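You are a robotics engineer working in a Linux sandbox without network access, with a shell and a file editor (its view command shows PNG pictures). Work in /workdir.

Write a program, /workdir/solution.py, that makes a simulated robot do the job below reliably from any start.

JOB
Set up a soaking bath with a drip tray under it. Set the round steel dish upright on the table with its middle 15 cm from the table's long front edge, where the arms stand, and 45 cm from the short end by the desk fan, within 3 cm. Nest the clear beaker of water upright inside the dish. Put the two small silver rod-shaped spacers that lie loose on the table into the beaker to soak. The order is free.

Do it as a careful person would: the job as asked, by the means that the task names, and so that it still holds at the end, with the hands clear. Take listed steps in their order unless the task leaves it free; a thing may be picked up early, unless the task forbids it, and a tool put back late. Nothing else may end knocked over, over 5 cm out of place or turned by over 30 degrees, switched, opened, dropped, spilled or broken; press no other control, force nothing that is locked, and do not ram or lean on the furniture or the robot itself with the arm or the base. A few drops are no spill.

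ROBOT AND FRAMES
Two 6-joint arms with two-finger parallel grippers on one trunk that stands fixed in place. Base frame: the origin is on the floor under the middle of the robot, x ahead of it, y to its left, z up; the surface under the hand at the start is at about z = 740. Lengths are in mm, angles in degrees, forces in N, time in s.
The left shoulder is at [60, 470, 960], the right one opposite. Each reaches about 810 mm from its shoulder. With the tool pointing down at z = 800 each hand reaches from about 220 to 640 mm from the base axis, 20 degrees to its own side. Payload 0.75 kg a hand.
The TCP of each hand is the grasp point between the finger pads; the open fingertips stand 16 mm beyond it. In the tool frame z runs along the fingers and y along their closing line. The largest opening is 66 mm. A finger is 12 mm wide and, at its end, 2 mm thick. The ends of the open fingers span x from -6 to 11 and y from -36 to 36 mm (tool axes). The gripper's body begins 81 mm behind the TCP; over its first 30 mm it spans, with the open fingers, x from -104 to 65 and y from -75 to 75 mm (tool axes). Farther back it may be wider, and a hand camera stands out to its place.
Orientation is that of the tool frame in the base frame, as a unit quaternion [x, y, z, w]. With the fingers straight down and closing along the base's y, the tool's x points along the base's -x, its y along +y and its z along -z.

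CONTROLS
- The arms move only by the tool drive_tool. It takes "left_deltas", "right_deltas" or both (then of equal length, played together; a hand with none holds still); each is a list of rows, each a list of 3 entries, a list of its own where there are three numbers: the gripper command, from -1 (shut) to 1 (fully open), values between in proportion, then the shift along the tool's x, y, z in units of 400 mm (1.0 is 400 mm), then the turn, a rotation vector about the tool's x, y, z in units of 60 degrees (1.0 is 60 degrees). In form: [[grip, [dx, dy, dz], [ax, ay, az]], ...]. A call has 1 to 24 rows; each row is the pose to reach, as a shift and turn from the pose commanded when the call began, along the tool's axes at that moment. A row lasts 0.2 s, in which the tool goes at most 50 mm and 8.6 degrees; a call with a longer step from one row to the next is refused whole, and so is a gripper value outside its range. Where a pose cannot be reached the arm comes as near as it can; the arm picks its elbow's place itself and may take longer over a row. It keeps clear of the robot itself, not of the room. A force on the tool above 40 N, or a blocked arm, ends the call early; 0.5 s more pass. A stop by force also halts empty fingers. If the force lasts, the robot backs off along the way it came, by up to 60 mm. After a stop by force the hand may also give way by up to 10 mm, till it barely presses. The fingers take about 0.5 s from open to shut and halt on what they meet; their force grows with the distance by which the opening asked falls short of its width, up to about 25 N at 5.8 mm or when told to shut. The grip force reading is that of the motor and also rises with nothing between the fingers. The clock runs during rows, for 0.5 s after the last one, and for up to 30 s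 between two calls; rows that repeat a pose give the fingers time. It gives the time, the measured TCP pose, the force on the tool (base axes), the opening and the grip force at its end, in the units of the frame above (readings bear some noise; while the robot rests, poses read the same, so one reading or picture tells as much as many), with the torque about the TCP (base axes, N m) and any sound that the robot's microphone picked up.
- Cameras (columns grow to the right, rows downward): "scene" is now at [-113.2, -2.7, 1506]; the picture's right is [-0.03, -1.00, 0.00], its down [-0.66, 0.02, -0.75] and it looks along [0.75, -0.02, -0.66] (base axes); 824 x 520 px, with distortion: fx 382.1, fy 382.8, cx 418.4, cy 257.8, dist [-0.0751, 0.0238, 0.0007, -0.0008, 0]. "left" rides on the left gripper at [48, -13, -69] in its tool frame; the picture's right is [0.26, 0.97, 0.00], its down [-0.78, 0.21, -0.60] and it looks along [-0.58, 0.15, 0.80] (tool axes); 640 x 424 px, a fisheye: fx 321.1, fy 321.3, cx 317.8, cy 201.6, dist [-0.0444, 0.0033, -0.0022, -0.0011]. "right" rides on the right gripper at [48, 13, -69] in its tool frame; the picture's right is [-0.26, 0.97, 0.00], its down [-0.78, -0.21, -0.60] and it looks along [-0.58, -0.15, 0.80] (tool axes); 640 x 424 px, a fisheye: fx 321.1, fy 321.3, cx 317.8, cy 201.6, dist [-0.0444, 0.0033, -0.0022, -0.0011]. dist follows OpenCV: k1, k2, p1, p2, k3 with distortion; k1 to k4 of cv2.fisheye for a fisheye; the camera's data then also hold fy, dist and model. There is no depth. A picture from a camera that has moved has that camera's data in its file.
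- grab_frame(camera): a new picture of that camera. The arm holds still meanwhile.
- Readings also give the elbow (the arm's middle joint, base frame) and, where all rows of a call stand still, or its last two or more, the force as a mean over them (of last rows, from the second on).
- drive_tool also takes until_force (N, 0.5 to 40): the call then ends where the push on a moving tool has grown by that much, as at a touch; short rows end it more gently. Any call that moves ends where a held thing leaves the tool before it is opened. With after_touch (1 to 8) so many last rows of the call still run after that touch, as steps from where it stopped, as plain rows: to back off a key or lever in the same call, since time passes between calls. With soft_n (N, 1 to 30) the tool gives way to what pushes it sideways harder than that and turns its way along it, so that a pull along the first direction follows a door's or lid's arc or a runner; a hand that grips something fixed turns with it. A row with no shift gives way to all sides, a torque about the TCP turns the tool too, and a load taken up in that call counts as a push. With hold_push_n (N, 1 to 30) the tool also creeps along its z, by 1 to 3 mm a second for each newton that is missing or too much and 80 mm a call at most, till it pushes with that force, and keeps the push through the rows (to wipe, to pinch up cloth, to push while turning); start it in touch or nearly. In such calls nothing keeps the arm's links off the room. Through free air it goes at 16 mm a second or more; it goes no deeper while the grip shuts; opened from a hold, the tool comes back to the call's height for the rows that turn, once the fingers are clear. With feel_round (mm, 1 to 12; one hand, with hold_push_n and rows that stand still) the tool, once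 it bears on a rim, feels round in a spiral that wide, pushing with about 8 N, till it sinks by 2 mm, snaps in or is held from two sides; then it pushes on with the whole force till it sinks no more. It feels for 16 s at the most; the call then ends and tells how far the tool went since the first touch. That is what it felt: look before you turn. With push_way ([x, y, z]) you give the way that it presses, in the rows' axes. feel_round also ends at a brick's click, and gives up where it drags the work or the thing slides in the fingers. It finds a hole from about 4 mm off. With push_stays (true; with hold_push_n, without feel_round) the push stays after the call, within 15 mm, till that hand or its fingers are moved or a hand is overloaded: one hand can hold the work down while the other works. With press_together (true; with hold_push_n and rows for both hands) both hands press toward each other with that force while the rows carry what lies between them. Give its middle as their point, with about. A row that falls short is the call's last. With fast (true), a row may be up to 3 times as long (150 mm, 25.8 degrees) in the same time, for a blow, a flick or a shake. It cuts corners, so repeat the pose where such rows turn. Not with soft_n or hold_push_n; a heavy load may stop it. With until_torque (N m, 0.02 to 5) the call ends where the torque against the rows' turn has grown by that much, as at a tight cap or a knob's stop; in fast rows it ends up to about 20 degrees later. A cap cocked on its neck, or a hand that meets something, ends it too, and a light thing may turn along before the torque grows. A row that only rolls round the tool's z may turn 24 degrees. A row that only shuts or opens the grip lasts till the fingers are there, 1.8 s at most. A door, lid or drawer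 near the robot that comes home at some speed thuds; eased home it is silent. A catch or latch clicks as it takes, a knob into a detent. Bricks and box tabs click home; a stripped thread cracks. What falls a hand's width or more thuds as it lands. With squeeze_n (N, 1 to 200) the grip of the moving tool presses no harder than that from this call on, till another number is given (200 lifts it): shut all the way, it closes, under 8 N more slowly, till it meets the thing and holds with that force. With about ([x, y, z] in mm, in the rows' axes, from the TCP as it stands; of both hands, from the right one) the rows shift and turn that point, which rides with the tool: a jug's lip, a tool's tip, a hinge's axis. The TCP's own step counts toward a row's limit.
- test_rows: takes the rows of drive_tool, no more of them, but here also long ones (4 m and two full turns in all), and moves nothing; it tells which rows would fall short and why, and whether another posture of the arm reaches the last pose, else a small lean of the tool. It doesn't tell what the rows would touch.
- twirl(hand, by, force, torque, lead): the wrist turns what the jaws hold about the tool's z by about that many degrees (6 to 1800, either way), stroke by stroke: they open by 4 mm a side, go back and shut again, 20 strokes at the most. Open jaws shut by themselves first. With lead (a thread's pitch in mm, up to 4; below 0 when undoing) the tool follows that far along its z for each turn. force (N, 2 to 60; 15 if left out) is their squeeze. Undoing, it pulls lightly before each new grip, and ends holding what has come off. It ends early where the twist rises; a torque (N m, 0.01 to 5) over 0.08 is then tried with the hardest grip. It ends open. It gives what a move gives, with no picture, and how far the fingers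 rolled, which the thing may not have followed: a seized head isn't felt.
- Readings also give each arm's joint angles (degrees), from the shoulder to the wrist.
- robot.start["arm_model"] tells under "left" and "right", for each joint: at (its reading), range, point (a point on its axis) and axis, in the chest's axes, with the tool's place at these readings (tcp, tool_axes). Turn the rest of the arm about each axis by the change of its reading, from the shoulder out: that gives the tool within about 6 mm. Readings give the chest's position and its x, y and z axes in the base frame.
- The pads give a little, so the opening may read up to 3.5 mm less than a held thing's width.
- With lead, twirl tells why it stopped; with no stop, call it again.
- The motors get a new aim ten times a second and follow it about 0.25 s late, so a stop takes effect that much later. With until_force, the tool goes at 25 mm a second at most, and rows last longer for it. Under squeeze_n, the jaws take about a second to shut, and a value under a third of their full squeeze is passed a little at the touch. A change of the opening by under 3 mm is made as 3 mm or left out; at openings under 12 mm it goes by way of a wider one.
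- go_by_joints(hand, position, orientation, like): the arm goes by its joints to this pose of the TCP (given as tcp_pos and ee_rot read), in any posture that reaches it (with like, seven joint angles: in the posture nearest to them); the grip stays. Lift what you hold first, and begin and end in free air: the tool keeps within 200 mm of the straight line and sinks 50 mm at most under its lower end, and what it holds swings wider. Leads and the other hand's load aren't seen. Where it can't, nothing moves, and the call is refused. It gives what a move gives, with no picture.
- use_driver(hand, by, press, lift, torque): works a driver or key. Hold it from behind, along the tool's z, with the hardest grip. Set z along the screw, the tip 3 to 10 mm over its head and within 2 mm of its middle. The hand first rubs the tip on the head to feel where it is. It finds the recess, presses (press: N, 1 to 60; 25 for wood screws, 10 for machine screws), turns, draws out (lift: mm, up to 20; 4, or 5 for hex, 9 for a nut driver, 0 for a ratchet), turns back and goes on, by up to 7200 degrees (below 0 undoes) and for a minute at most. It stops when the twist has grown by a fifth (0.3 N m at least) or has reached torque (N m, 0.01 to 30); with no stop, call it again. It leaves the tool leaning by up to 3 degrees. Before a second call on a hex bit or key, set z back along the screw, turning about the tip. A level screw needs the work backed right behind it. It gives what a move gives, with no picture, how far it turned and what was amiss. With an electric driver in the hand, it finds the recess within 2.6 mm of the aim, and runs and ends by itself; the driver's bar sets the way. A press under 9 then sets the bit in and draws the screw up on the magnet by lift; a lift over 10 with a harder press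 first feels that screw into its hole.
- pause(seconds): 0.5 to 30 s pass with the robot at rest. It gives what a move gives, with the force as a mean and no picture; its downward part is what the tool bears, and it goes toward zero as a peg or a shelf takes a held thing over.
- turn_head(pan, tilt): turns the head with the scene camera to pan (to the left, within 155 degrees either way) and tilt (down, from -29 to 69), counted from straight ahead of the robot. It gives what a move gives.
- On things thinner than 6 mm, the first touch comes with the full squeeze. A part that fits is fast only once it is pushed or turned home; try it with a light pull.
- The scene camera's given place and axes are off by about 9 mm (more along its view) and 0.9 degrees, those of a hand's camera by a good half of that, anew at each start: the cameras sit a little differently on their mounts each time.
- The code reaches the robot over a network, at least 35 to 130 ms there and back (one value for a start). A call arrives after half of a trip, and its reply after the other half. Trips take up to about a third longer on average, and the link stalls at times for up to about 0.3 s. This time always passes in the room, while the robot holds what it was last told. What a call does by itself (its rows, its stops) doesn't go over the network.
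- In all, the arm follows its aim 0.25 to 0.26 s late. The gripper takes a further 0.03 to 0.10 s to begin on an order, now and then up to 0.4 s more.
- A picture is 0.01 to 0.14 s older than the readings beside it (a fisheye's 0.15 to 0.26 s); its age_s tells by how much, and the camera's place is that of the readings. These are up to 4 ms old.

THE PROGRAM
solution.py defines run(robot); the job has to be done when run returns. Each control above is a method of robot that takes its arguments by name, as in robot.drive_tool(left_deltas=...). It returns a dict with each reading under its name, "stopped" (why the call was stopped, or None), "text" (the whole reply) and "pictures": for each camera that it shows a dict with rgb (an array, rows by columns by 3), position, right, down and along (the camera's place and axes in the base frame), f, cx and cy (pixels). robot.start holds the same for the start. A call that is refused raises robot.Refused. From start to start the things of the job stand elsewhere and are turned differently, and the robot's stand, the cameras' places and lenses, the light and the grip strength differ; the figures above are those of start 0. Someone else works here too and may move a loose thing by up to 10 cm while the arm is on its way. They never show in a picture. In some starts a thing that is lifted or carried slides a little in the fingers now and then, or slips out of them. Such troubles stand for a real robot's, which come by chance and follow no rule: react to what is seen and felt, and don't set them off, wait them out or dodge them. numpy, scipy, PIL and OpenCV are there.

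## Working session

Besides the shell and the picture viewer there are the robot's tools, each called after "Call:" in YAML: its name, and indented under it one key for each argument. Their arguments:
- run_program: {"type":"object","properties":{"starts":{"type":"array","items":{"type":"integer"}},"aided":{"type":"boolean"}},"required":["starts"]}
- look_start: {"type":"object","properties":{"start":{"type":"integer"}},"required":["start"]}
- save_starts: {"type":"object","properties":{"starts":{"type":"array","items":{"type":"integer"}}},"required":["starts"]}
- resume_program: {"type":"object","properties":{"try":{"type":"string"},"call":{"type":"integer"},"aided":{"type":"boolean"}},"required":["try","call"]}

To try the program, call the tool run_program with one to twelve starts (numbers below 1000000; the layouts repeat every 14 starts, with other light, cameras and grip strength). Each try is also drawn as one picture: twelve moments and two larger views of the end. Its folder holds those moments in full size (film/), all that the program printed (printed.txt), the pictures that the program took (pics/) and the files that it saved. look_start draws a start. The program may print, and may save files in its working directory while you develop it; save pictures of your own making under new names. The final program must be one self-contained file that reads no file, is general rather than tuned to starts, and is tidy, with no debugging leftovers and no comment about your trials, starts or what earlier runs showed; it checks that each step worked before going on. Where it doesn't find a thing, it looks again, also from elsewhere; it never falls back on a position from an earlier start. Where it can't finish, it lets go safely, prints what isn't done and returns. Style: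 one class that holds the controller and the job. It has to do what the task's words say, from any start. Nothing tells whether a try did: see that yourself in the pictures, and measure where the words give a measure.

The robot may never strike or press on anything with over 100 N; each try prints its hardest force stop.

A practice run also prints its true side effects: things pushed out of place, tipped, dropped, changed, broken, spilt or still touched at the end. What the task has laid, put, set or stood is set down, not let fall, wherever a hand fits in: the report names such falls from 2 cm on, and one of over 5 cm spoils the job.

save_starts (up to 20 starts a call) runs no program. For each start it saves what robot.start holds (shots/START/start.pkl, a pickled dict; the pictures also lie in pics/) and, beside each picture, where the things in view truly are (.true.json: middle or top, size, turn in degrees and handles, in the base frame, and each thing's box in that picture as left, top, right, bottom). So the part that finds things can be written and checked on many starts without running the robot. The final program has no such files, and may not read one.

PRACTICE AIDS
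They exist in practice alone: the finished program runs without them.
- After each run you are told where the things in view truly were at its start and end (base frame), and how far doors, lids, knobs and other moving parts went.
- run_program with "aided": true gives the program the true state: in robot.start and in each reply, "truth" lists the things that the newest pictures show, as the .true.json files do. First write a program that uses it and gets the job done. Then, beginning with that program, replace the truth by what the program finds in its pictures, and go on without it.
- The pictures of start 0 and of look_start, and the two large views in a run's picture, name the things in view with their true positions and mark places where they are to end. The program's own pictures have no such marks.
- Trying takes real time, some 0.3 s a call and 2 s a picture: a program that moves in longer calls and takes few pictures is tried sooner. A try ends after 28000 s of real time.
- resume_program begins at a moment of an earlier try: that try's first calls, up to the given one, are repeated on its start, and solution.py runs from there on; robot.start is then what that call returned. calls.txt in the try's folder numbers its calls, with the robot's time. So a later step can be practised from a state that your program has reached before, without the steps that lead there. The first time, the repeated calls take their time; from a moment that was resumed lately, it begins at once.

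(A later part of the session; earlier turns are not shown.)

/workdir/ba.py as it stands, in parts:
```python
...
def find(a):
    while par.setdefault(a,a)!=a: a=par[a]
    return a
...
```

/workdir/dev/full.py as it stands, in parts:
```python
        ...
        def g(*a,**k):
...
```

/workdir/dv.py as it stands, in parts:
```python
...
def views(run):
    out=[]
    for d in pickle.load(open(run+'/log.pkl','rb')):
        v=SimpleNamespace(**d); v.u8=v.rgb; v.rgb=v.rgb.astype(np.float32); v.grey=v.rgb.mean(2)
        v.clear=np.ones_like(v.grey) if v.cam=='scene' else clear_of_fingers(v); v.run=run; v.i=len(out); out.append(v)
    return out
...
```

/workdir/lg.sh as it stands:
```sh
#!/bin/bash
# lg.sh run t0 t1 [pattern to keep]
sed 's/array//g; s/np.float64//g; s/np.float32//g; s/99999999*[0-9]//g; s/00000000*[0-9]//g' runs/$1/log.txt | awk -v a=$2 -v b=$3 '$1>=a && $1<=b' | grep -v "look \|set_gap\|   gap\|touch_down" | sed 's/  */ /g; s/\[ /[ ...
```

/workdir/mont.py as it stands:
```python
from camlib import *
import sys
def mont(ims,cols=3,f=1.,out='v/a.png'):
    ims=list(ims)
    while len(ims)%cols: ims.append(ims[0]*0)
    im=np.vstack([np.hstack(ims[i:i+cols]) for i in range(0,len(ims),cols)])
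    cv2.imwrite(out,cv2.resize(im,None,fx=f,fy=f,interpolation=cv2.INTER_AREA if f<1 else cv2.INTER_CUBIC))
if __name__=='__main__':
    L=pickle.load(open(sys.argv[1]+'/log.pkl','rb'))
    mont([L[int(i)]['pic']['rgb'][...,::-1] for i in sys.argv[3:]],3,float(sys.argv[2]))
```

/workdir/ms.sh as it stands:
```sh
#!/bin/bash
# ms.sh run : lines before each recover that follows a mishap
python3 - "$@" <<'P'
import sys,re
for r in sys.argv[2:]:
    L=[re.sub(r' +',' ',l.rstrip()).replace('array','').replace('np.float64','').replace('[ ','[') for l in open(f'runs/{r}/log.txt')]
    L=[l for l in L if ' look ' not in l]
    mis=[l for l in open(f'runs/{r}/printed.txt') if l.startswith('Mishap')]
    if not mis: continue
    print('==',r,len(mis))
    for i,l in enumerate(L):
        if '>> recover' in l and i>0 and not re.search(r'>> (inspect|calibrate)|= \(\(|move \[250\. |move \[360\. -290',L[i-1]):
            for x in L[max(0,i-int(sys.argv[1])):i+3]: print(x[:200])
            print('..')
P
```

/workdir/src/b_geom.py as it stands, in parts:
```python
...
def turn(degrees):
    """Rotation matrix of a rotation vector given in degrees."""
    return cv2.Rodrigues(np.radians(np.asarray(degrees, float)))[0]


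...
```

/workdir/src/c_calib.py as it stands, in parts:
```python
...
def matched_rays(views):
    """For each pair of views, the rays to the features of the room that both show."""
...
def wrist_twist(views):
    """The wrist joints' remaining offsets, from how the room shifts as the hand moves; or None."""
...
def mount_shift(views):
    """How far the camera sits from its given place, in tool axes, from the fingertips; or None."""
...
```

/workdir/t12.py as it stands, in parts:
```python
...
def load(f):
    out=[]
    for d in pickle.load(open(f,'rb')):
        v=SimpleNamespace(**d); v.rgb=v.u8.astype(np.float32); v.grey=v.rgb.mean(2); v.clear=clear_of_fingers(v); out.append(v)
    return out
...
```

```bash
cd /workdir && python3 - <<'E'
from dv import *
V=views('runs/014_start111')
mont([V[i].u8[...,::-1].copy() for i in (46,47,115,116)],2,1.0)
E
```

```text
(no output)
```

View /workdir/v/a.png

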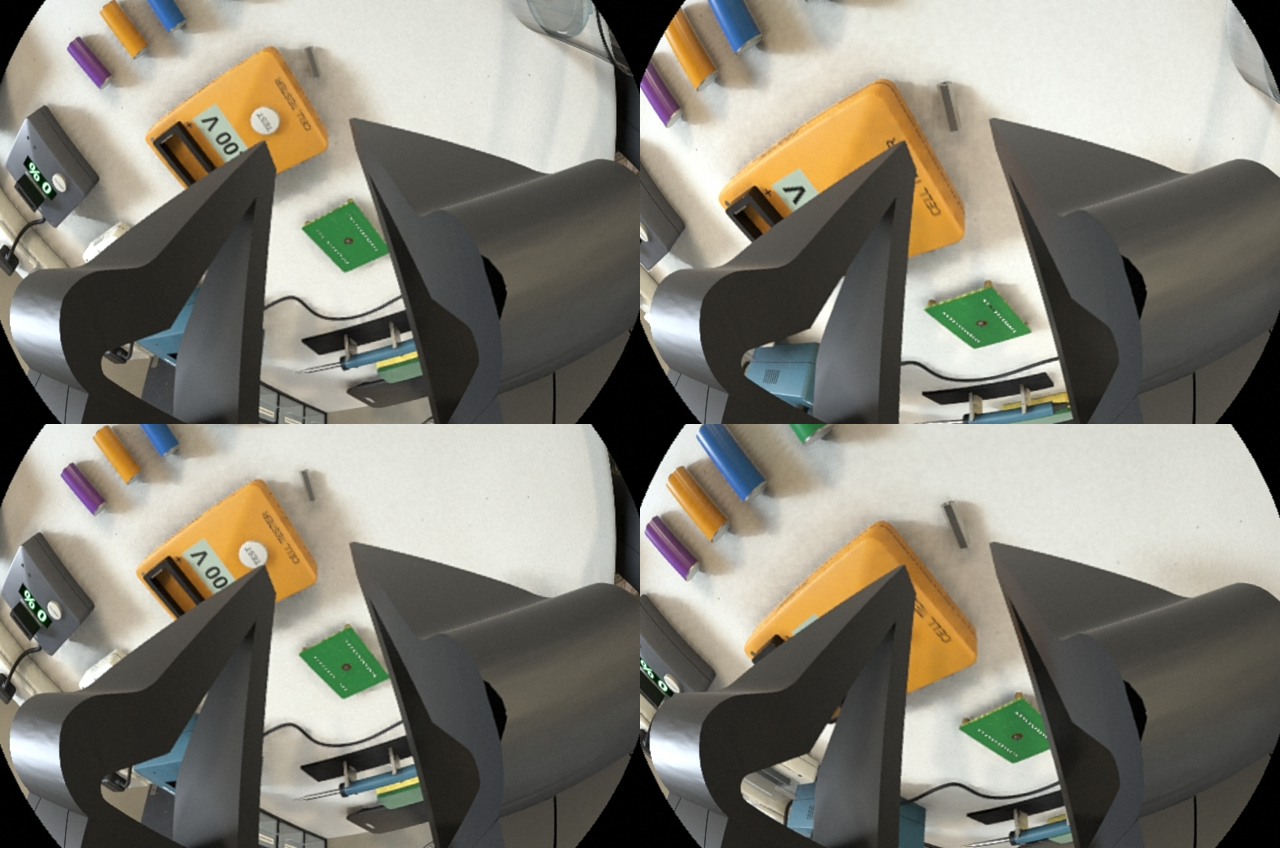

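```bash
cd /workdir && ./lg.sh 014_start107 55 330 '(>> (take|soak|recover|carry|grip)|=|STOPPED)' 200 | sed -n 1,60p; grep -n "look right.*spacer_near" runs/014_start107/log.txt | cut -d: -f2 | tr '\n' ';'; python3 - <<'E'
import json,glob
seen={}
for f in glob.glob('shots/2/pics/*.true.json'):
    d=json.load(open(f))
    for x in (d if isinstance(d,list) else d.get('things',[])):
        seen[x['name']]=(x.get('centre') or x.get('top'),x.get('size'),x.get('foot_top_z'))
for k,v in seen.items(): print(k,v)
E
```

```text
62.6 = {'dish': ([395.6, 145.5, 786.6]), 'beaker': ([390.7, -187.4, 835. ])} [(([455.1, -316.9, 742.8]), 24.0, (1.36)), (([474.1, -134.7, 742.8]), 54.0, (1.31))]
71.8 = (([394.1, -192.2, 832.4]), ([393.4, -192. , 835. ]), '1.00 0.94', 48.0) []
74.4 = (([394.4, -191.7, 832.4]), ([394.4, -191.7, 832.4]), '1.00 0.94', 45.0) []
74.4 >> carry beaker
80.5 = (([402.5, -191.2, 831.1]), ([402. , -190.7, 832.4]), '0.69 0.64', 45.0) []
81.9 = (([403. , -191.2, 833.2]), ([403.4, -191.5, 832.4]), '0.70 0.65', 45.0) []
84.0 >> grip
107.0 = (([330.1, -368.7, 831.3]), ([329.9, -368.6, 832.4]), '0.88 0.82', 50.) []
107.0 >> take_spacer
109.4 = [459.3 -310.7 740.1] 18.0 1.22 []
111.5 = [463.5 -314.2 740.1] 20.0 0.99 []
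118.1 >> grip
121.2 >> soak_spacer
126.3 = (([334. , -373.4, 832.9]), ([334.7, -373.3, 831.3]), '0.62 0.62', None) []
128.2 = (([336. , -374. , 835.2]), ([337.7, -373.9, 832.9]), '0.46 0.46', None) []
135.4 >> take_spacer
138.4 >> recover
154.1 = {'dish': ([395.6, 145.5, 786.6]), 'beaker': ([334. , -373.4, 832.9])} [(([475. , -137.5, 740.1]), 54.0, (1.25))]
160.8 = (([330.4, -368.9, 831.9]), ([330.3, -368.9, 832.4]), '1.00 0.93', 50.) []
160.8 >> take_spacer
164.4 >> recover
180.0 = {'dish': ([395.6, 145.5, 786.6]), 'beaker': ([330.4, -368.9, 831.9])} [(([476.1, -136.4, 739.6]), 54.0, (1.32))]
186.6 = (([330.3, -369.3, 831.3]), ([330.2, -369.3, 831.9]), '1.00 0.94', 50.) []
186.6 >> take_spacer
190.2 = [483.8 -136.8 739.1] 42.0 0.6 []
192.4 >> recover
209.5 = {'dish': ([395.6, 145.5, 786.6]), 'beaker': ([330.3, -369.3, 831.3])} [(([476.3, -136.1, 739.1]), 54.0, (1.33))]
216.1 = (([330.6, -369. , 831.3]), ([330.6, -369. , 831.3]), '1.00 0.93', 50.) []
216.1 >> take_spacer
219.6 = [484. -137.1 739.1] 38.0 0.62 []
221.8 >> recover
238.8 = {'dish': ([395.6, 145.5, 786.6]), 'beaker': ([330.6, -369. , 831.3])} [(([484.8, -129.2, 739.1]), 54.0, (1.2))]
245.5 = (([331. , -368.9, 832.4]), ([331.3, -368.9, 831.3]), '1.00 0.93', 50.) []
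245.5 >> take_spacer
249.1 = [490.5 -129. 740.1] 52.0 1.24 []
251.2 = [498.1 -128.9 740.1] 44.0 1.05 []
260.1 >> grip
263.2 >> soak_spacer
263.2 STOPPED soak_spacer stopped in row 10 (right hand): the held thing left the tool; the commanded pose is now the measured one [0.5, -0.8, 1.5] [1.0, 0.8, 1.1] t 266.2
266.2 >> recover
282.7 = {'dish': ([395.6, 145.5, 786.6]), 'beaker': ([331. , -368.9, 832.4])} [(([301.4, -189.8, 740.1]), 34.0, (1.08))]
289.2 = (([329.9, -369.7, 831.9]), ([329.8, -369.7, 832.4]), '1.00 0.95', 48.0) []
289.2 >> take_spacer
292.0 = [308.4 -183.8 739.6] 34.0 1.16 []
294.2 = [315.9 -184.9 739.6] 24.0 1.01 []
299.2 >> grip
302.3 >> soak_spacer
307.8 = (([334.5, -374.6, 833.4]), ([335.2, -374.4, 831.9]), '0.63 0.63', None) []
310.8 = (([336.5, -374.8, 834. ]), ([336.9, -374.6, 833.4]), '0.45 0.45', None) []
317.9 >> recover
324.2 = (([396.4, 145.8, 785.9]), ([396.1, 145.7, 786.6]), '1.00 0.92', None) []
324.2 >> carry dish
328.7 = (([400.7, 150.7, 788.3]), ([402.7, 149.8, 785.9]), '0.44 0.35', None) []
109.4 look right 28 spacer_near;111.5 look right 29 spacer_near;138.4 look right 32 spacer_near;164.4 look right 40 spacer_near;190.2 look right 48 spacer_near;192.4 look right 49 spacer_near;219.6 look right 57 spacer_near;221.8 look right 58 spacer_near;249.1 look right 66 spacer_near;251.2 look right 67 spacer_near;292.0 look right 75 spacer_near;294.2 look right 76 spacer_near;steel parts dish ([350.0, 150.0, 761.0], [150.0, 146.0, 42.0], [740.0, 782.0])
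table front strip ([335.0, -170.0, 740.0], [1080.0, 220.0], None)
lab beaker ([381.0, -277.0, 787.0], [75.0, 71.0, 95.0], [740.0, 835.0])
20 mm steel spacer ([353.0, -127.0, 743.0], [20.0, 6.0, 5.0], [740.0, 745.0])
soldering iron ([581.0, 50.0, 778.0], [16.0, 174.0, 16.0], [770.0, 786.0])
sponge ([530.0, 155.0, 756.0], None, None)
kitchen scale tare button ([475.0, 245.0, 759.0], None, None)
soldering iron cord ([542.0, -13.0, 748.0], None, None)
soldering iron rest ([568.0, 50.0, 761.0], [50.0, 150.0, 42.0], [740.0, 782.0])
cell tester button ([506.0, -250.0, 763.0], None, None)
green practice board ([510.0, -120.0, 744.0], [70.0, 50.0, 9.0], [740.0, 749.0])
green rechargeable cell ([483.0, -355.0, 747.0], [50.0, 14.0, 14.0], [738.0, 756.0])
orange cell tester ([535.0, -250.0, 754.0], [76.0, 110.0, 29.0], [740.0, 769.0])
blue rechargeable cell ([525.0, -358.0, 747.0], [50.0, 14.0, 14.0], [738.0, 756.0])
blue memory card ([490.0, -440.0, 741.0], [24.0, 32.0, 2.0], [740.0, 742.0])
```

```bash
cd /workdir && ./ms.sh 9 014_start109 014_start106 014_start110 | cut -c1-170
```

```text
== 014_start109 2
110.2 r move [549.2 -154.7 801. ] err [0.3 0.1 -0. ] [-0.1 0. -0.3] gap 23.7 F [-13.7, -9.3, 3.6]
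110.2 >> spacer_near
110.2 = [552. -152.9 740.1] 30.0 0.83 []
112.1 r move [552.8 -152.2 767.6] err [-0.8 -0.6 -1.1] [-0.2 0.3 0.1] gap 23.7 F [-18.1, -12.3, 5.1]
113.3 r move [552.8 -152.2 757.6] err [0.8 1.5 1.7] [0.3 -0.5 -0. ] gap 23.7 F [3.4, 2.9, 4.4]
114.5 r move [552.8 -152.2 753.6] err [0. 1. 3.5] [0.3 -0.2 -0.1] gap 23.7 F [-7.2, -4.1, 7.8]
116.0 r move [552.8 -152.2 749.6] err [1.9 1.8 7.4] [0.4 -0.6 0.7] gap 24.1 F [-22.4, -14.3, 11.1]
117.0 >> grip
118.6 set_gap right 0.0 -> 0.0 dt 1.6 [554.6 -150.3 757.2] [-1.6, 1.4, 1.3]
118.6 >> recover
121.2 r move [540.1 -161.2 890. ] err [-1.8 -1.5 -9.6] gap 0.0 F [-1.4, 0.3, -9.3]
122.5 l move [250. 330. 1000.] err [-1. -0.8 -0.3] [-0.3 0.2 -0.3] gap 66.0 F [1.7, -1.6, -9.5]
..
147.7 = [511.2 -69.4 739.6] 70.0 1.12 []
150.0 r move [506.7 -71.5 800.5] err [-0.4 -0.2 -0.8] [-0.2 0.2 0. ] gap 24.1 F [-20.2, -18.0, 2.9]
150.0 >> spacer_near
150.0 = [512.3 -67.6 739.6] 78.0 1.2 []
151.9 r move [511.9 -66.1 767.1] err [0. -0.8 -0.6] [-0.3 -0. -0. ] gap 24.1 F [-20.0, -18.8, 5.3]
153.1 r move [511.9 -66.1 757.1] err [0.1 0.4 0.1] [-0.2 0.1 -0.2] gap 24.1 F [-21.4, -19.9, 6.5]
154.4 r move [511.9 -66.1 753.1] err [1.2 1.7 4.4] [0.1 -0.2 -0.1] gap 24.1 F [-13.2, -10.1, 8.2]
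155.4 >> grip
156.8 set_gap right 0.0 -> 0.0 dt 1.4 [514.7 -63.6 761.9] [-11.5, -11.2, 3.0]
156.8 >> recover
159.2 r move [501.8 -74.2 890. ] err [-2. 0.5 -11.1] gap 0.0 F [-0.5, -0.8, -8.7]
160.5 l move [250. 330. 1000.] err [0.3 0.2 1.6] [-0.4 -0.5 0.1] gap 66.0 F [0.8, 0.6, 7.0]
..
237.5 r move [434.2 -322.2 839.6] err [0.3 1.2 2.6] [0.5 -0.1 -0. ] gap 4.8 F [1.8, 1.5, 6.1]
238.8 r move [434.2 -322.2 839.6] err [-0.5 0.7 -0.1] [0.4 0.2 -0.4] gap 4.8 F [-0.5, -1.2, 5.6]
238.8 >> confirm beaker
238.8 = (([431.8, -325.3, 834.9]), ([432.6, -324.8, 833.6]), '0.53 0.47', -90.00000000000001) []
240.8 r move [434.2 -322.2 819.6] err [-0.6 -0.3 -0.4] [-0.2 0.4 0.1] gap 4.8 F [-0.6, -0.9, 5.4]
242.4 set_gap right 12.0 -> 11.8 dt 1.6 [433.6 -322.6 819.2] [-4.2, -2.4, -0.7]
243.8 set_gap right 0.0 -> 0.0 dt 1.4 [433.5 -322.1 819.2] [-1.9, 0.5, 0.3]
245.9 r move [434.2 -322.2 879.6] err [-0.9 0. 1.1] [-0.2 0.2 0.3] gap 0.0 F [-1.3, -0.9, -10.1]
245.9 gap 66.0 0.0
245.9 >> recover
247.1 r move [433.3 -322.2 890. ] err [0.4 -0. 0.5] gap 0.0 F [-0.7, -0.1, -10.2]
250.6 r move [250. -330. 1000.] err [-1.5 1.1 2.6] [0.8 -0.6 -0. ] gap 65.8 F [11.4, 6.4, 1.9]
..
== 014_start106 1
106.5 r move [443.2 -215.2 800.7] err [-0.1 0.1 1.6] [0.1 -0.3 -0.2] gap 24.2 F [2.7, 1.8, 4.4]
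106.5 >> spacer_near
106.5 = [442. -215.5 739.7] 56.0 1.17 []
108.3 r move [444. -213.3 767. ] err [-2.1 -0.2 -1. ] [-0.1 0.4 -0.2] gap 24.2 F [-12.4, -9.0, 3.8]
109.5 r move [444. -213.3 767. ] err [-0.6 -0.9 -1.6] [-0.2 0.1 -0. ] gap 24.2 F [-7.8, -5.1, 4.6]
110.7 r move [444. -213.3 757. ] err [0. -0.4 -0.2] [-0.1 -0. -0.1] gap 24.2 F [-10.2, -6.9, 5.5]
111.8 r move [444. -213.3 753. ] err [0.3 -0.6 2.9] [-0.1 -0. 0. ] gap 24.4 F [-7.2, -5.3, 9.9]
112.8 >> grip
114.2 set_gap right 0.0 -> 0.0 dt 1.4 [444.1 -213.8 756. ] [2.7, 1.7, 0.2]
114.2 >> recover
116.8 r move [444. -213.6 890. ] err [-1. -0.1 -4.2] gap 0.0 F [-1.6, -0.8, -8.0]
118.0 l move [250. 330. 1000.] err [-0.2 0.4 -0.6] [-0.2 -0.1 -0. ] gap 66.0 F [-7.9, 5.9, -5.9]
..
185.6 = (([413.7, -402.9, 836.3]), ([413.5, -403. , 836.6]), '0.63 0.59', 129.0) []
187.5 r move [415.6 -400.6 842.3] err [0.8 0.8 -0. ] [0.1 -0. -0.1] gap 4.7 F [3.9, 0.5, 6.5]
187.5 >> confirm beaker
187.5 = (([413.3, -402.2, 835.7]), ([413. , -402.4, 836.3]), '0.51 0.49', 131.99999999999997) []
189.4 r move [415.6 -400.6 822.3] err [-0.5 0.4 1. ] [0. -0. -0.2] gap 4.7 F [4.1, 1.8, 5.8]
190.6 set_gap right 12.0 -> 11.7 dt 1.2 [414.6 -400.4 821.9] [0.3, -0.8, 4.2]
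192.0 set_gap right 0.0 -> 0.0 dt 1.4 [414.8 -400.8 821.6] [3.6, 0.5, 6.0]
193.9 r move [415.6 -400.6 882.3] err [-0.8 0.2 -1.9] [0. 0.1 0.1] gap 0.0 F [-1.7, -0.3, -9.6]
193.9 gap 66.0 0.0
193.9 >> recover
195.1 r move [414.8 -400.4 890. ] err [-0.7 0. -0.4] gap 0.0 F [-2.6, -0.4, -9.4]
198.3 r move [250. -330. 1000.] err [0.9 -1.6 2.2] [0.4 -1. 0.2] gap 66.0 F [3.4, 1.8, -6.2]
..
== 014_start110 1
60.5 r move [328.8 -310. 980. ] err [-0.9 1.1 0.6] [0.3 0.3 0.1] gap 66.0 F [12.7, 7.7, 3.0]
62.3 r move [228.8 -310. 980. ] err [-0.4 1.4 3. ] [0.8 -0.5 -0.3] gap 66.0 F [10.1, 8.2, 2.1]
62.3 = {'dish': ([339.1, 218.5, 785.2]), 'beaker': ([382.5, -317. , 835. ])} [(([365.1, -146.5, 742.8]), -82.0, np.float32(1.2)), (([433.9, -180.4, 742.8]), -46.0, np.flo
62.3 >> inspect beaker
70.9 r move [390.5 -317. 945. ] err [-3. 2.1 -0.6] [0.2 0.2 -0. ] gap 66.0 F [-12.4, -4.7, -1.0]
70.9 = (([388.3, -316.7, 830.8]), ([387.2, -316.4, 835. ]), '1.00 0.92', -27.000000000000014) []
70.9 >> take_spacer
76.5 r move [364.7 -143.5 883.8] err [2.8 0.4 1. ] [-0.1 0.1 -0.4] gap 24.4 F [-11.1, -14.0, -2.0]
76.5 >> spacer_near
76.5 >> recover
78.0 l move [250. 330. 1000.] err [0.7 0.2 0.6] [-0.2 -0. 0.2] gap 66.0 F [0.7, -1.7, 7.1]
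78.0 >> find_spacers
..
156.1 = (([392.2, -317.9, 833.7]), ([392.1, -317.8, 834. ]), '0.59 0.59', None) []
158.0 r move [394.3 -320. 839.7] err [-0.9 -0.6 -0.1] [0.2 0.1 -0. ] gap 4.9 F [2.4, 0.6, 6.6]
158.0 >> confirm beaker
158.0 = (([394.5, -318.1, 835.8]), ([395.2, -319.2, 833.7]), '0.43 0.43', None) []
159.9 r move [394.3 -320. 819.7] err [-0.7 0.4 -0.2] [0.1 0.1 -0. ] gap 4.9 F [3.7, 0.9, 6.3]
161.3 set_gap right 12.0 -> 12.0 dt 1.4 [392.5 -319.9 818. ] [-4.3, -2.3, 2.6]
162.7 set_gap right 0.0 -> 0.0 dt 1.4 [392.3 -319.5 817.5] [4.1, 2.9, 4.4]
164.8 r move [394.3 -320. 879.7] err [-1.1 0.2 0.7] [0.4 0. 0.3] gap 0.0 F [-1.1, -0.5, -9.9]
164.8 gap 66.0 0.0
164.8 >> recover
166.0 r move [393.2 -319.9 890. ] err [0.4 0.2 0.6] gap 0.0 F [0.1, -0.6, -9.7]
169.0 r move [250. -330. 1000.] err [-0.8 -2.9 2. ] [0.4 -0.9 0.1] gap 65.7 F [10.7, 6.8, 2.5]
..
```

```bash
cd /workdir && ls runs/014_start107 | head -20; cat > t30.py <<'E'
from dv import *
import time
for run in sys.argv[1:]:
    V=views('runs/'+run)
    for hand in('left','right'):
        C=[v for v in V if v.cam==hand and v.tag=='calibrate']
        S=[v for v in V if v.cam==hand and v.tag in('find_table','find_spacers')][:6]
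        t=time.time(); a=wrist_twist(C); t1=time.time()-t; b=wrist_twist(S)
        print(run,hand,len(C),'twist',a,'mount',mount_shift(C),'residual on survey',b,'%.1fs'%t1,flush=True)
    del V
E
timeout 550 python3 t30.py 014_start107 014_start110 014_start111 014_start100 014_start101 014_start102
```

```text
calls.txt
film
film.png
log.pkl
log.txt
pics
printed.txt
solution.py
014_start107 left 4 twist [-4.2  0.9 -2.8] mount [ 3.8 -1.5 -2.9] residual on survey [ 0.1  0.4 -0.1] 0.6s
014_start107 right 4 twist [0.8 1.4 0.9] mount [ 6.6 -3.1 -1.6] residual on survey [-2.6 -3.6  0.4] 0.5s
014_start110 left 4 twist [ 1.7  1.6 -1.8] mount [ 4.1 -5.  -6.2] residual on survey [ 0.3  0.2 -0.5] 0.5s
014_start110 right 4 twist [3.3 2.1 2.5] mount [-3.3 -0.7  1.2] residual on survey [-2.8 -2.6 -0.2] 0.5s
014_start111 left 4 twist [-2.5  1.7 -0.5] mount [-4.1  8.2  1.4] residual on survey [ 0.5  0.3 -0.2] 0.4s
014_start111 right 4 twist [-0.5 -0.6  3.5] mount [-4.   1.6  2.4] residual on survey [-0.5 -0.2 -0.2] 0.5s
014_start100 left 5 twist [-2.7  0.9  1.1] mount [ 1.  -0.9  1.3] residual on survey [0.3 0.5 0.2] 0.8s
014_start100 right 4 twist [-1.  -0.5  1.2] mount [ 4.3 -4.  -8.2] residual on survey [-0.1  0.  -0.5] 0.4s
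014_start101 left 4 twist [-5.2 -0.1  0.8] mount [ 3.1 -0.8  0.3] residual on survey [ 0.2  0.5 -0.4] 0.5s
014_start101 right 4 twist [ 0.5 -1.3  1.6] mount [ 5.3  9.6 -7.4] residual on survey [-0.5 -0.9 -0.6] 0.5s
014_start102 left 4 twist [ 3.6  1.4 -0.1] mount [  8.2   5.8 -11.9] residual on survey [0.1 0.5 0.4] 0.4s
014_start102 right 4 twist [-0.8 -0.1 -1.2] mount [-0.3  7.5  2. ] residual on survey [-0.8 -0.7 -0.5] 0.4s
```

```bash
cd /workdir && cat > t31.py <<'E'
from dv import *
def solve(views,x0=None,verbose=True):
    pairs = matched_rays(views)
    def misses(x):
        slack = x[3:].reshape(-1, 6)
        turns = [turn(x[:3] @ view.wrist + 0.2 * s[:3]) for view, s in zip(views, slack)]
        places = [view.tcp + t @ (view.pos - view.tcp) + 0.7 * s[3:] for view, t, s in zip(views, turns, slack)]
        out = []
        for i, j, first, second in pairs:
            normal = np.cross(places[i] - places[j], first @ turns[i].T)
            normal /= np.linalg.norm(normal, axis=1, keepdims=True)
            out.append((normal * (second @ turns[j].T)).sum(1) / 0.002)
        return np.concatenate(out)
    x = np.zeros(3 + 6 * len(views))
    if x0 is not None: x[:3]=x0
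    prior = np.r_[np.full(3, 1 / 6.0), np.ones(len(x) - 3)]
    for reach in (25.0, 10.0, 4.0, 2.0, 1.2, 1.2):
        weights = 1 / (1 + (misses(x) / reach) ** 2)
        r = least_squares(lambda y: np.r_[weights * misses(y), prior * y], x, max_nfev=6); x=r.x
        if verbose: print('  ',reach,x[:3],(np.abs(misses(x))<1.5).sum(),'slack',np.abs(x[3:]).max().round(1),'sd',np.sqrt(np.diag(np.linalg.inv(r.jac.T@r.jac)))[:3])
    m=np.abs(misses(x))<1.5; k=0; o=[]
    for i,j,a,b in pairs: o.append((i,j,len(a),int(m[k:k+len(a)].sum()))); k+=len(a)
    print(o); print(x[3:].reshape(-1,6))
    return x
if __name__=='__main__':
  ims=[]
  for run in sys.argv[1:]:
    V=views('runs/'+run); C=[v for v in V if v.cam=='right' and v.tag=='calibrate']; print(run); solve(C)
    ims+=[v.u8[...,::-1].copy() for v in C]
  mont(ims,4,0.55)
E
python3 t31.py 014_start107 014_start110 014_start111
```

```text
014_start107
   25.0 [ 1.9  1.4 -0.2] 240 slack 7.4 sd [0.3 0.3 0.2]
   10.0 [ 2.1  1.8 -0.1] 258 slack 8.5 sd [0.3 0.3 0.3]
   4.0 [1.9 1.8 0.3] 268 slack 6.9 sd [0.3 0.3 0.3]
   2.0 [1.4 1.7 0.8] 271 slack 5.9 sd [0.3 0.3 0.3]
   1.2 [1.1 1.6 0.9] 261 slack 4.6 sd [0.3 0.3 0.3]
   1.2 [0.8 1.4 0.9] 274 slack 3.2 sd [0.3 0.3 0.3]
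[(1, 0, 134, 98), (2, 0, 43, 11), (2, 1, 126, 80), (3, 0, 113, 72), (3, 1, 52, 7), (3, 2, 46, 6)]
[[-0.3 -3.2 -1.1 -0.7 -0.1  0.3]
 [ 2.8 -1.3 -1.2 -0.4 -0.4 -2.3]
 [-0.3  2.9  0.2  0.6  0.4  0.6]
 [-1.   3.   2.1  0.5  0.1  1.4]]
014_start110
   25.0 [3.2 1.7 1.6] 191 slack 7.9 sd [0.3 0.3 0.2]
   10.0 [3.6 1.9 2. ] 205 slack 6.8 sd [0.3 0.3 0.2]
   4.0 [3.5 2.  2.2] 216 slack 6.7 sd [0.3 0.3 0.2]
   2.0 [3.4 2.  2.3] 213 slack 6.5 sd [0.3 0.3 0.3]
   1.2 [3.3 2.1 2.4] 214 slack 6.2 sd [0.3 0.3 0.3]
   1.2 [3.3 2.1 2.5] 216 slack 6.0 sd [0.3 0.3 0.3]
[(1, 0, 69, 51), (2, 0, 49, 17), (2, 1, 111, 65), (3, 0, 118, 55), (3, 1, 61, 13), (3, 2, 55, 15)]
[[-2.1 -2.8 -0.1 -0.9  3.2 -1.1]
 [ 3.1 -2.2  0.2  1.  -2.2 -1.1]
 [-0.2  0.1 -2.3 -1.5  3.  -1.4]
 [ 1.5  6.   2.2  1.4 -4.   3.5]]
014_start111
   25.0 [1.5 1.4 2.7] 195 slack 5.9 sd [0.3 0.3 0.3]
   10.0 [1.5 1.8 3.2] 203 slack 6.3 sd [0.3 0.3 0.3]
   4.0 [1.4 1.7 3.4] 220 slack 5.5 sd [0.3 0.3 0.3]
   2.0 [0.8 1.  3.5] 232 slack 4.4 sd [0.3 0.3 0.3]
   1.2 [-0.2 -0.1  3.6] 267 slack 2.6 sd [0.3 0.3 0.3]
   1.2 [-0.5 -0.6  3.5] 271 slack 1.9 sd [0.3 0.3 0.3]
[(1, 0, 82, 64), (2, 0, 33, 10), (2, 1, 106, 67), (3, 0, 128, 81), (3, 1, 55, 19), (3, 2, 62, 30)]
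[[-0.  -0.4  0.1 -0.5 -0.  -1.2]
 [ 0.5 -0.  -0.1  0.2  0.7  0.8]
 [ 0.5 -1.1 -0.2 -0.7 -0.5 -1.2]
 [-0.3  1.9  0.2  0.9 -0.1  1.7]]
```

View /workdir/v/a.png

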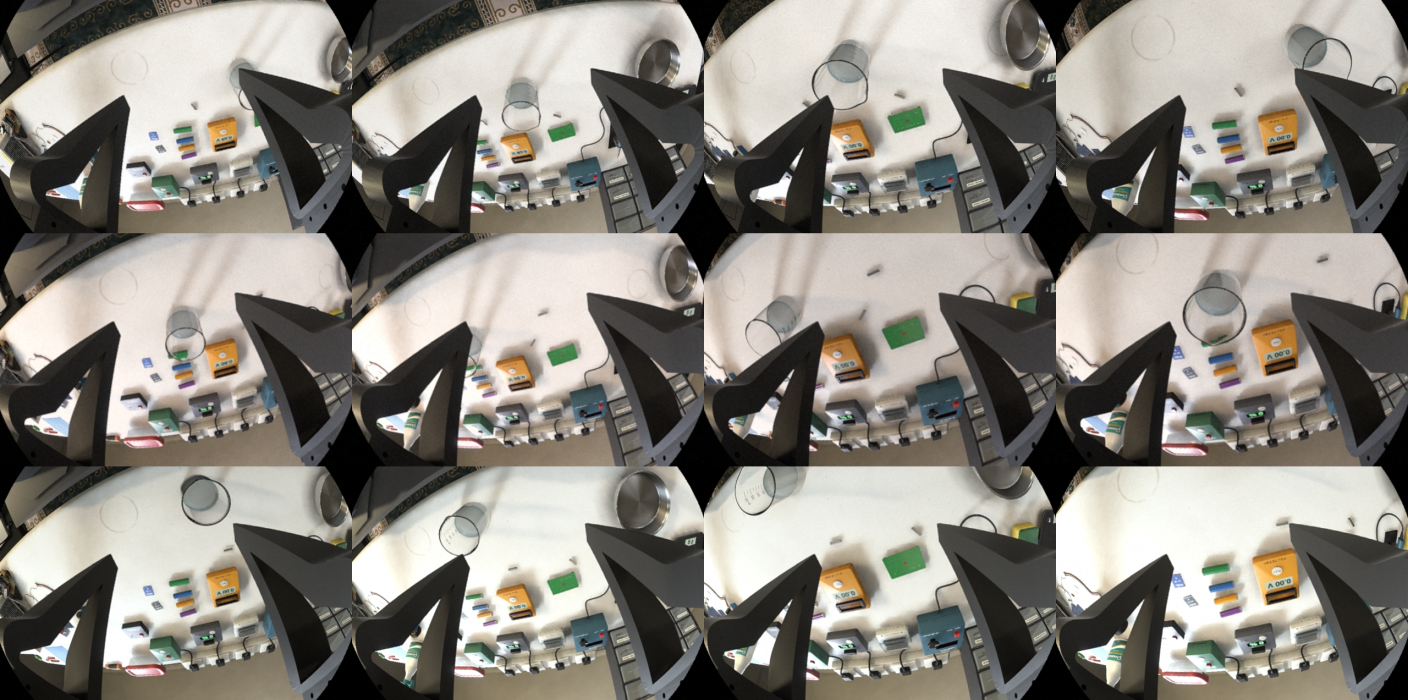

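```bash
cd /workdir && cat > t32.py <<'E'
from dv import *
import os,copy
OUT={}
for run in sorted(glob.glob('runs/01[0134]_*')):
    V=views(run)
    for hand in('left','right'):
        C=[v for v in V if v.cam==hand and v.tag=='calibrate']
        S=[v for v in V if v.cam==hand and v.tag in('find_table','find_spacers')][:6]
        light=lambda vs:[SimpleNamespace(wrist=v.wrist,tcp=v.tcp,pos=v.pos) for v in vs]
        OUT[run[5:],hand]=dict(C=(light(C),matched_rays(C)),S=(light(S),matched_rays(S)),old=wrist_twist(C))
    del V
pickle.dump(OUT,open('cal.pkl','wb')); print(len(OUT))
E
timeout 570 python3 t32.py
```

```text
58
```

```bash
cd /workdir && cat > t33.py <<'E'
from dv import *
import time
D=pickle.load(open('cal.pkl','rb'))
def solve(views,pairs,reaches,mode):
    def misses(x):
        slack = x[3:].reshape(-1, 6)
        turns = [turn(x[:3] @ view.wrist + 0.2 * s[:3]) for view, s in zip(views, slack)]
        places = [view.tcp + t @ (view.pos - view.tcp) + 0.7 * s[3:] for view, t, s in zip(views, turns, slack)]
        out = []
        for i, j, first, second in pairs:
            normal = np.cross(places[i] - places[j], first @ turns[i].T)
            normal /= np.linalg.norm(normal, axis=1, keepdims=True)
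            out.append((normal * (second @ turns[j].T)).sum(1) / 0.002)
        return np.concatenate(out)
    x = np.zeros(3 + 6 * len(views))
    prior = np.r_[np.full(3, 1 / 6.0), np.ones(len(x) - 3)]
    for reach in reaches:
        m=misses(x)
        weights = 1 / (1 + (m / reach) ** 2) if mode==0 else 1.2/(reach+m**2/reach)
        x = least_squares(lambda y: np.r_[weights * misses(y), prior * y], x, max_nfev=6).x
    m=np.abs(misses(x))
    return x[:3],(m<1.5).sum(),(m<1.5).mean(),np.abs(x[3:]).max()
rows=[]
A=(25,16,10,6,4,2.5,1.7,1.2,1.2,1.2)
for k,d in D.items():
    s=solve(*d['S'],A,1); ref=d['old']+s[0]
    n=solve(*d['C'],A,1); n2=solve(*d['C'],A+(1.2,)*10,1)
    rows.append((k,np.abs(d['old']-ref).max(),np.abs(n[0]-ref).max(),np.abs(n2[0]-ref).max(),n[1],n[2],n[3],s[1],s[2],s[3]))
for r in sorted(rows,key=lambda r:-max(r[1:3]))[:14]: print(r[0],np.round(r[1:],2).tolist())
R=np.array([r[1:] for r in rows]); print(np.round(np.percentile(R,[0,50,90,100],axis=0),2).tolist())
E
timeout 570 python3 t33.py
```

```text
('014_start107', 'right') [3.53, 0.37, 0.35, 315.0, 0.61, 0.41, 585.0, 0.56, 1.58]
('014_start110', 'right') [2.77, 0.19, 0.2, 275.0, 0.59, 0.3, 517.0, 0.54, 1.16]
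('011_start10', 'right') [2.25, 1.09, 1.09, 250.0, 0.58, 1.22, 415.0, 0.53, 2.08]
('010_start4', 'right') [2.14, 0.19, 0.19, 251.0, 0.6, 0.49, 448.0, 0.59, 1.04]
('014_start108', 'right') [1.39, 0.92, 0.58, 274.0, 0.61, 0.9, 460.0, 0.55, 1.56]
('010_start1', 'right') [1.25, 0.76, 0.77, 360.0, 0.65, 1.03, 586.0, 0.54, 1.77]
('013_start19', 'left') [1.24, 0.35, 0.35, 567.0, 0.67, 0.6, 1112.0, 0.61, 0.74]
('010_start3', 'right') [1.24, 0.64, 0.61, 421.0, 0.66, 0.63, 531.0, 0.54, 0.75]
('010_start11', 'right') [1.17, 0.06, 0.06, 1032.0, 0.74, 0.89, 641.0, 0.55, 0.67]
('014_start103', 'right') [1.08, 0.41, 0.43, 475.0, 0.73, 0.8, 558.0, 0.56, 1.04]
('013_start13', 'right') [1.08, 0.32, 0.31, 243.0, 0.59, 0.82, 432.0, 0.54, 0.79]
('011_start8', 'right') [1.03, 0.45, 0.53, 330.0, 0.66, 1.18, 572.0, 0.57, 1.23]
('011_start4', 'right') [1.01, 0.48, 0.49, 257.0, 0.64, 0.78, 482.0, 0.56, 0.78]
('014_start102', 'right') [0.96, 0.27, 0.28, 293.0, 0.63, 0.76, 483.0, 0.54, 0.9]
[[0.12, 0.05, 0.06, 243.0, 0.52, 0.3, 415.0, 0.48, 0.56], [0.52, 0.32, 0.33, 424.0, 0.66, 0.79, 638.5, 0.58, 1.07], [1.24, 0.64, 0.57, 675.7, 0.76, 1.17, 1195.4, 0.69, 1.56], [3.53, 1.09, 1.09, 1032.0, 0.8, 1.39, 1658.0, 0.76, 2.08]]
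```

```bash
cd /workdir && ./lg.sh 014_start109 60 200 '(>> (take|soak|recover|carry|grip)|=|STOPPED)' 200; grep -h -B2 "set_gap right 0.0" runs/01[34]_*/log.txt | grep -B2 "set_gap" | python3 -c "
import sys,re
L=[l for l in sys.stdin]
for i,l in enumerate(L):
    if 'set_gap right 0.0' in l and '>> grip' in L[i-1]:
        n=lambda s:[float(x) for x in re.findall(r'-?\d+\.\d*',s)]
        m=n(L[i-2]); g=n(l)
        if m[3]<775: print('cmd z %.0f reached %.1f after %.1f  d %.1f gap %.1f  xy %.0f %.0f dxy %.1f %.1f'%(m[3],m[3]+m[6],g[6],g[6]-m[3]-m[6],g[2],m[1],m[2],g[4]-m[1],g[5]-m[2]))
"
```

```text
64.7 = {'dish': ([444.3, 199.4, 781.3]), 'beaker': ([492.7, -254. , 835. ])} [(([551.3, -155.9, 742.8]), 36.0, (1.03)), (([456.6, -173.6, 742.8]), 52.0, (1.03))]
73.3 = (([495.1, -255.2, 832.4]), ([494.4, -255. , 835. ]), '1.00 0.93', -99.) []
76.1 = (([495. , -255.3, 831.9]), ([494.9, -255.3, 832.4]), '1.00 0.93', -99.) []
76.1 >> carry beaker
82.1 = (([496.4, -253.6, 834.3]), ([497.2, -254.4, 831.9]), '0.72 0.72', None) []
83.7 = (([496.3, -253.7, 834.7]), ([497.4, -254.9, 831.9]), '0.70 0.70', None) []
85.9 >> grip
104.9 = (([431.9, -324.9, 832.4]), ([431.9, -324.9, 832.4]), '1.00 0.93', -96.) []
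104.9 >> take_spacer
107.8 = [553. -152.3 740.1] 38.0 1.01 []
110.2 = [552. -152.9 740.1] 30.0 0.83 []
117.0 >> grip
118.6 >> recover
136.5 = {'dish': ([444.3, 199.4, 781.3]), 'beaker': ([431.9, -324.9, 832.4])} [(([510.3, -68.7, 740.1]), 70.0, (1.05)), (([456.9, -173.2, 740.1]), 52.0, (1.06))]
143.2 = (([432.1, -325.1, 831.9]), ([432. , -325.1, 832.4]), '1.00 0.93', -96.) []
143.2 >> take_spacer
147.7 = [511.2 -69.4 739.6] 70.0 1.12 []
150.0 = [512.3 -67.6 739.6] 78.0 1.2 []
155.4 >> grip
156.8 >> recover
176.1 = {'dish': ([444.3, 199.4, 781.3]), 'beaker': ([432.1, -325.1, 831.9])} [(([515.5, -67.2, 739.6]), 72.0, (1.08)), (([457.3, -173. , 739.6]), 52.0, (1.03))]
182.9 = (([432.2, -325.2, 832.4]), ([432.4, -325.3, 831.9]), '1.00 0.93', -96.) []
182.9 >> take_spacer
187.4 = [513.1 -69.7 740.1] 70.0 1.13 []
189.8 = [513.6 -68.6 740.1] 80.0 1.16 []
195.1 >> grip
198.4 >> soak_spacer
cmd z 749 reached 756.1 after 758.6  d 2.5 gap 4.2  xy 386 -142 dxy 5.1 2.8
cmd z 753 reached 755.9 after 756.1  d 0.2 gap 4.8  xy 454 -183 dxy -0.4 0.4
cmd z 751 reached 756.5 after 757.3  d 0.8 gap 4.8  xy 435 -223 dxy 2.1 0.5
cmd z 747 reached 756.2 after 756.7  d 0.5 gap 4.8  xy 459 -88 dxy 3.9 2.9
cmd z 750 reached 756.3 after 756.7  d 0.4 gap 4.8  xy 468 -140 dxy 2.9 2.1
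cmd z 750 reached 756.2 after 757.9  d 1.7 gap 4.2  xy 492 -282 dxy 3.7 3.0
cmd z 754 reached 758.6 after 758.6  d 0.0 gap 4.6  xy 466 -93 dxy 1.5 0.9
cmd z 754 reached 757.2 after 757.5  d 0.3 gap 4.6  xy 419 -246 dxy 0.8 -0.2
cmd z 752 reached 757.6 after 758.0  d 0.4 gap 4.6  xy 487 -215 dxy -0.3 -0.1
cmd z 752 reached 758.8 after 759.1  d 0.3 gap 4.6  xy 360 -144 dxy 2.2 1.5
cmd z 751 reached 755.8 after 755.9  d 0.1 gap 4.7  xy 395 -121 dxy 3.8 2.4
cmd z 751 reached 755.8 after 756.3  d 0.5 gap 4.7  xy 490 -197 dxy 1.3 1.1
cmd z 751 reached 757.5 after 757.6  d 0.1 gap 4.7  xy 353 -128 dxy -0.8 0.7
cmd z 751 reached 756.8 after 757.2  d 0.4 gap 4.7  xy 309 -213 dxy -1.0 2.4
cmd z 749 reached 755.3 after 757.0  d 1.7 gap 4.7  xy 509 -160 dxy 1.4 2.1
cmd z 753 reached 755.9 after 756.0  d 0.1 gap 4.7  xy 478 -260 dxy 2.1 -0.5
cmd z 752 reached 756.7 after 756.8  d 0.1 gap 4.7  xy 406 -145 dxy 0.9 0.1
cmd z 752 reached 756.6 after 756.8  d 0.2 gap 4.7  xy 448 -201 dxy -0.8 -0.6
cmd z 755 reached 758.1 after 758.0  d -0.1 gap 4.8  xy 506 -171 dxy 0.8 -0.1
cmd z 751 reached 757.2 after 758.7  d 1.5 gap 4.4  xy 421 -242 dxy 2.0 1.4
cmd z 752 reached 757.2 after 758.1  d 0.9 gap 4.8  xy 488 -216 dxy 0.6 2.8
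cmd z 752 reached 758.3 after 759.3  d 1.0 gap 4.8  xy 360 -140 dxy 1.3 0.4
cmd z 751 reached 755.7 after 755.9  d 0.2 gap 4.8  xy 490 -198 dxy -0.2 0.9
cmd z 751 reached 755.3 after 755.7  d 0.4 gap 4.8  xy 395 -119 dxy 1.3 1.2
cmd z 753 reached 755.9 after 756.0  d 0.1 gap 0.0  xy 444 -213 dxy 0.1 -0.5
cmd z 753 reached 755.6 after 755.8  d 0.2 gap 4.7  xy 462 -167 dxy 0.7 0.1
cmd z 753 reached 755.5 after 755.8  d 0.3 gap 4.7  xy 378 -182 dxy -1.0 -1.0
cmd z 749 reached 757.2 after 757.4  d 0.2 gap 4.8  xy 466 -313 dxy 2.7 2.3
cmd z 749 reached 758.2 after 758.2  d 0.0 gap 4.8  xy 500 -126 dxy 2.9 2.9
cmd z 753 reached 757.5 after 758.0  d 0.5 gap 4.8  xy 318 -183 dxy 1.5 0.1
cmd z 749 reached 754.4 after 755.2  d 0.8 gap 4.7  xy 457 -144 dxy 2.0 1.2
cmd z 749 reached 754.6 after 754.7  d 0.1 gap 4.7  xy 373 -172 dxy 1.1 -0.5
cmd z 750 reached 757.0 after 757.2  d 0.2 gap 0.0  xy 553 -152 dxy 1.8 1.9
cmd z 753 reached 757.5 after 761.9  d 4.4 gap 0.0  xy 512 -66 dxy 2.8 2.5
cmd z 754 reached 757.3 after 757.4  d 0.1 gap 4.7  xy 513 -67 dxy 1.0 2.2
cmd z 749 reached 755.5 after 755.4  d -0.1 gap 4.8  xy 459 -169 dxy 2.0 1.0
cmd z 748 reached 756.5 after 756.7  d 0.2 gap 4.8  xy 382 -137 dxy 2.6 1.7
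cmd z 752 reached 756.9 after 757.9  d 1.0 gap 4.9  xy 449 -184 dxy 2.3 2.0
cmd z 753 reached 756.0 after 757.3  d 1.3 gap 4.7  xy 457 -89 dxy 4.1 2.9
cmd z 752 reached 756.7 after 757.0  d 0.3 gap 4.9  xy 437 -306 dxy 1.3 2.1
cmd z 753 reached 762.8 after 763.0  d 0.2 gap 0.0  xy 463 -266 dxy 2.2 0.2
cmd z 753 reached 766.5 after 766.8  d 0.3 gap 0.0  xy 465 -266 dxy 3.9 0.1
cmd z 752 reached 762.2 after 762.1  d -0.1 gap 0.0  xy 464 -265 dxy 2.8 -3.4
cmd z 754 reached 759.5 after 759.5  d 0.0 gap 4.3  xy 464 -266 dxy 0.6 -1.4
```

```bash
cd /workdir && python3 - <<'E'
import glob,re
for f in sorted(glob.glob('runs/0*/log.txt')):
    L=[re.sub(r' +',' ',l.rstrip()).replace('array','').replace('np.float64','').replace('np.float32','').replace('[ ','[') for l in open(f)]
    for i,l in enumerate(L):
        if 'STOPPED' in l and 'left the tool' in l:
            print(f[5:-8],l[:60])
            g=[x for x in L[:i] if 'set_gap right 0.0' in x or 'set_gap left 0.0' in x]
            print('    grip',g[-1][:70] if g else '')
            print('    ',L[i+1][:110])
            n=[x for x in L[i:] if "= {'dish'" in x]
            print('    next',n[0][n[0].find("'beaker'"):][:150] if n else '')
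E
```

```text
011_start10 125.7 STOPPED soak_spacer stopped in row 7 (right hand): the
    grip 
     128.0 r move [251.9 -253.4 868.4] err [-0.3 2.3 0.8] [0.3 -0.2 -0.6] gap 0.0 F [-1.8, -2.1, 0.0] stopped in ro
    next 'beaker': ([248.9, -253.7, 832.4])} []
013_start12 133.9 STOPPED confirm stopped in row 5 (right hand): the hel
    grip 126.5 set_gap right 0.0 -> 4.8 dt 1.4 [454.1 -182.4 756.1] [-6.1, -5.1
     136.1 r move [397.7 -318.2 839.8] err [1.2 0.6 6.7] [0.4 -0.3 0. ] gap 0.0 F [0.6, -0.7, 0.2] stopped in row 5
    next 'beaker': ([395.6, -316.1, 833.8])} []
014_start101 125.0 STOPPED confirm stopped in row 4 (right hand): the hel
    grip 116.8 set_gap right 0.0 -> 4.7 dt 1.3 [510.6 -157.4 757. ] [-12.8, -8.
     126.9 r move [414.7 -397.4 839.9] err [-0.3 0.3 8.5] [0.2 -0.3 -0. ] gap 0.0 F [1.1, -0.2, -1.1] stopped in ro
    next 'beaker': ([412. , -396.1, 833.9])} [(([473.8, -259.8, 740. ]), -92.0, (1.04))]
014_start107 263.2 STOPPED soak_spacer stopped in row 10 (right hand): th
    grip 261.4 set_gap right 0.0 -> 4.8 dt 1.3 [502.9 -123.6 758.2] [-3.7, -3.6
     266.2 r move [385.1 -290.8 794.8] err [-1.3 4.2 -2.6] [0. 0.2 0.5] gap 0.0 F [1.0, 0.8, 1.1] stopped in row 10
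    next 'beaker': ([331. , -368.9, 832.4])} [(([301.4, -189.8, 740.1]), 34.0, (1.08))]
014_start111 117.4 STOPPED soak_spacer stopped in row 6 (right hand): the
    grip 113.2 set_gap right 0.0 -> 4.7 dt 1.3 [461.5 -85.7 757.3] [0.9, 1.5, 4
     119.5 r move [352.6 -195.7 867.9] err [-0.6 -0.2 -1.5] gap 0.0 F [4.5, 3.1, 1.9] stopped in row 6 (right hand)
    next 'beaker': ([285.5, -259.2, 831.9])} [(([432.8, -304.5, 739.6]), 52.0, (1.28)), (([463.3, -267.3, 739.6]), 76.0, (1.21))]
```

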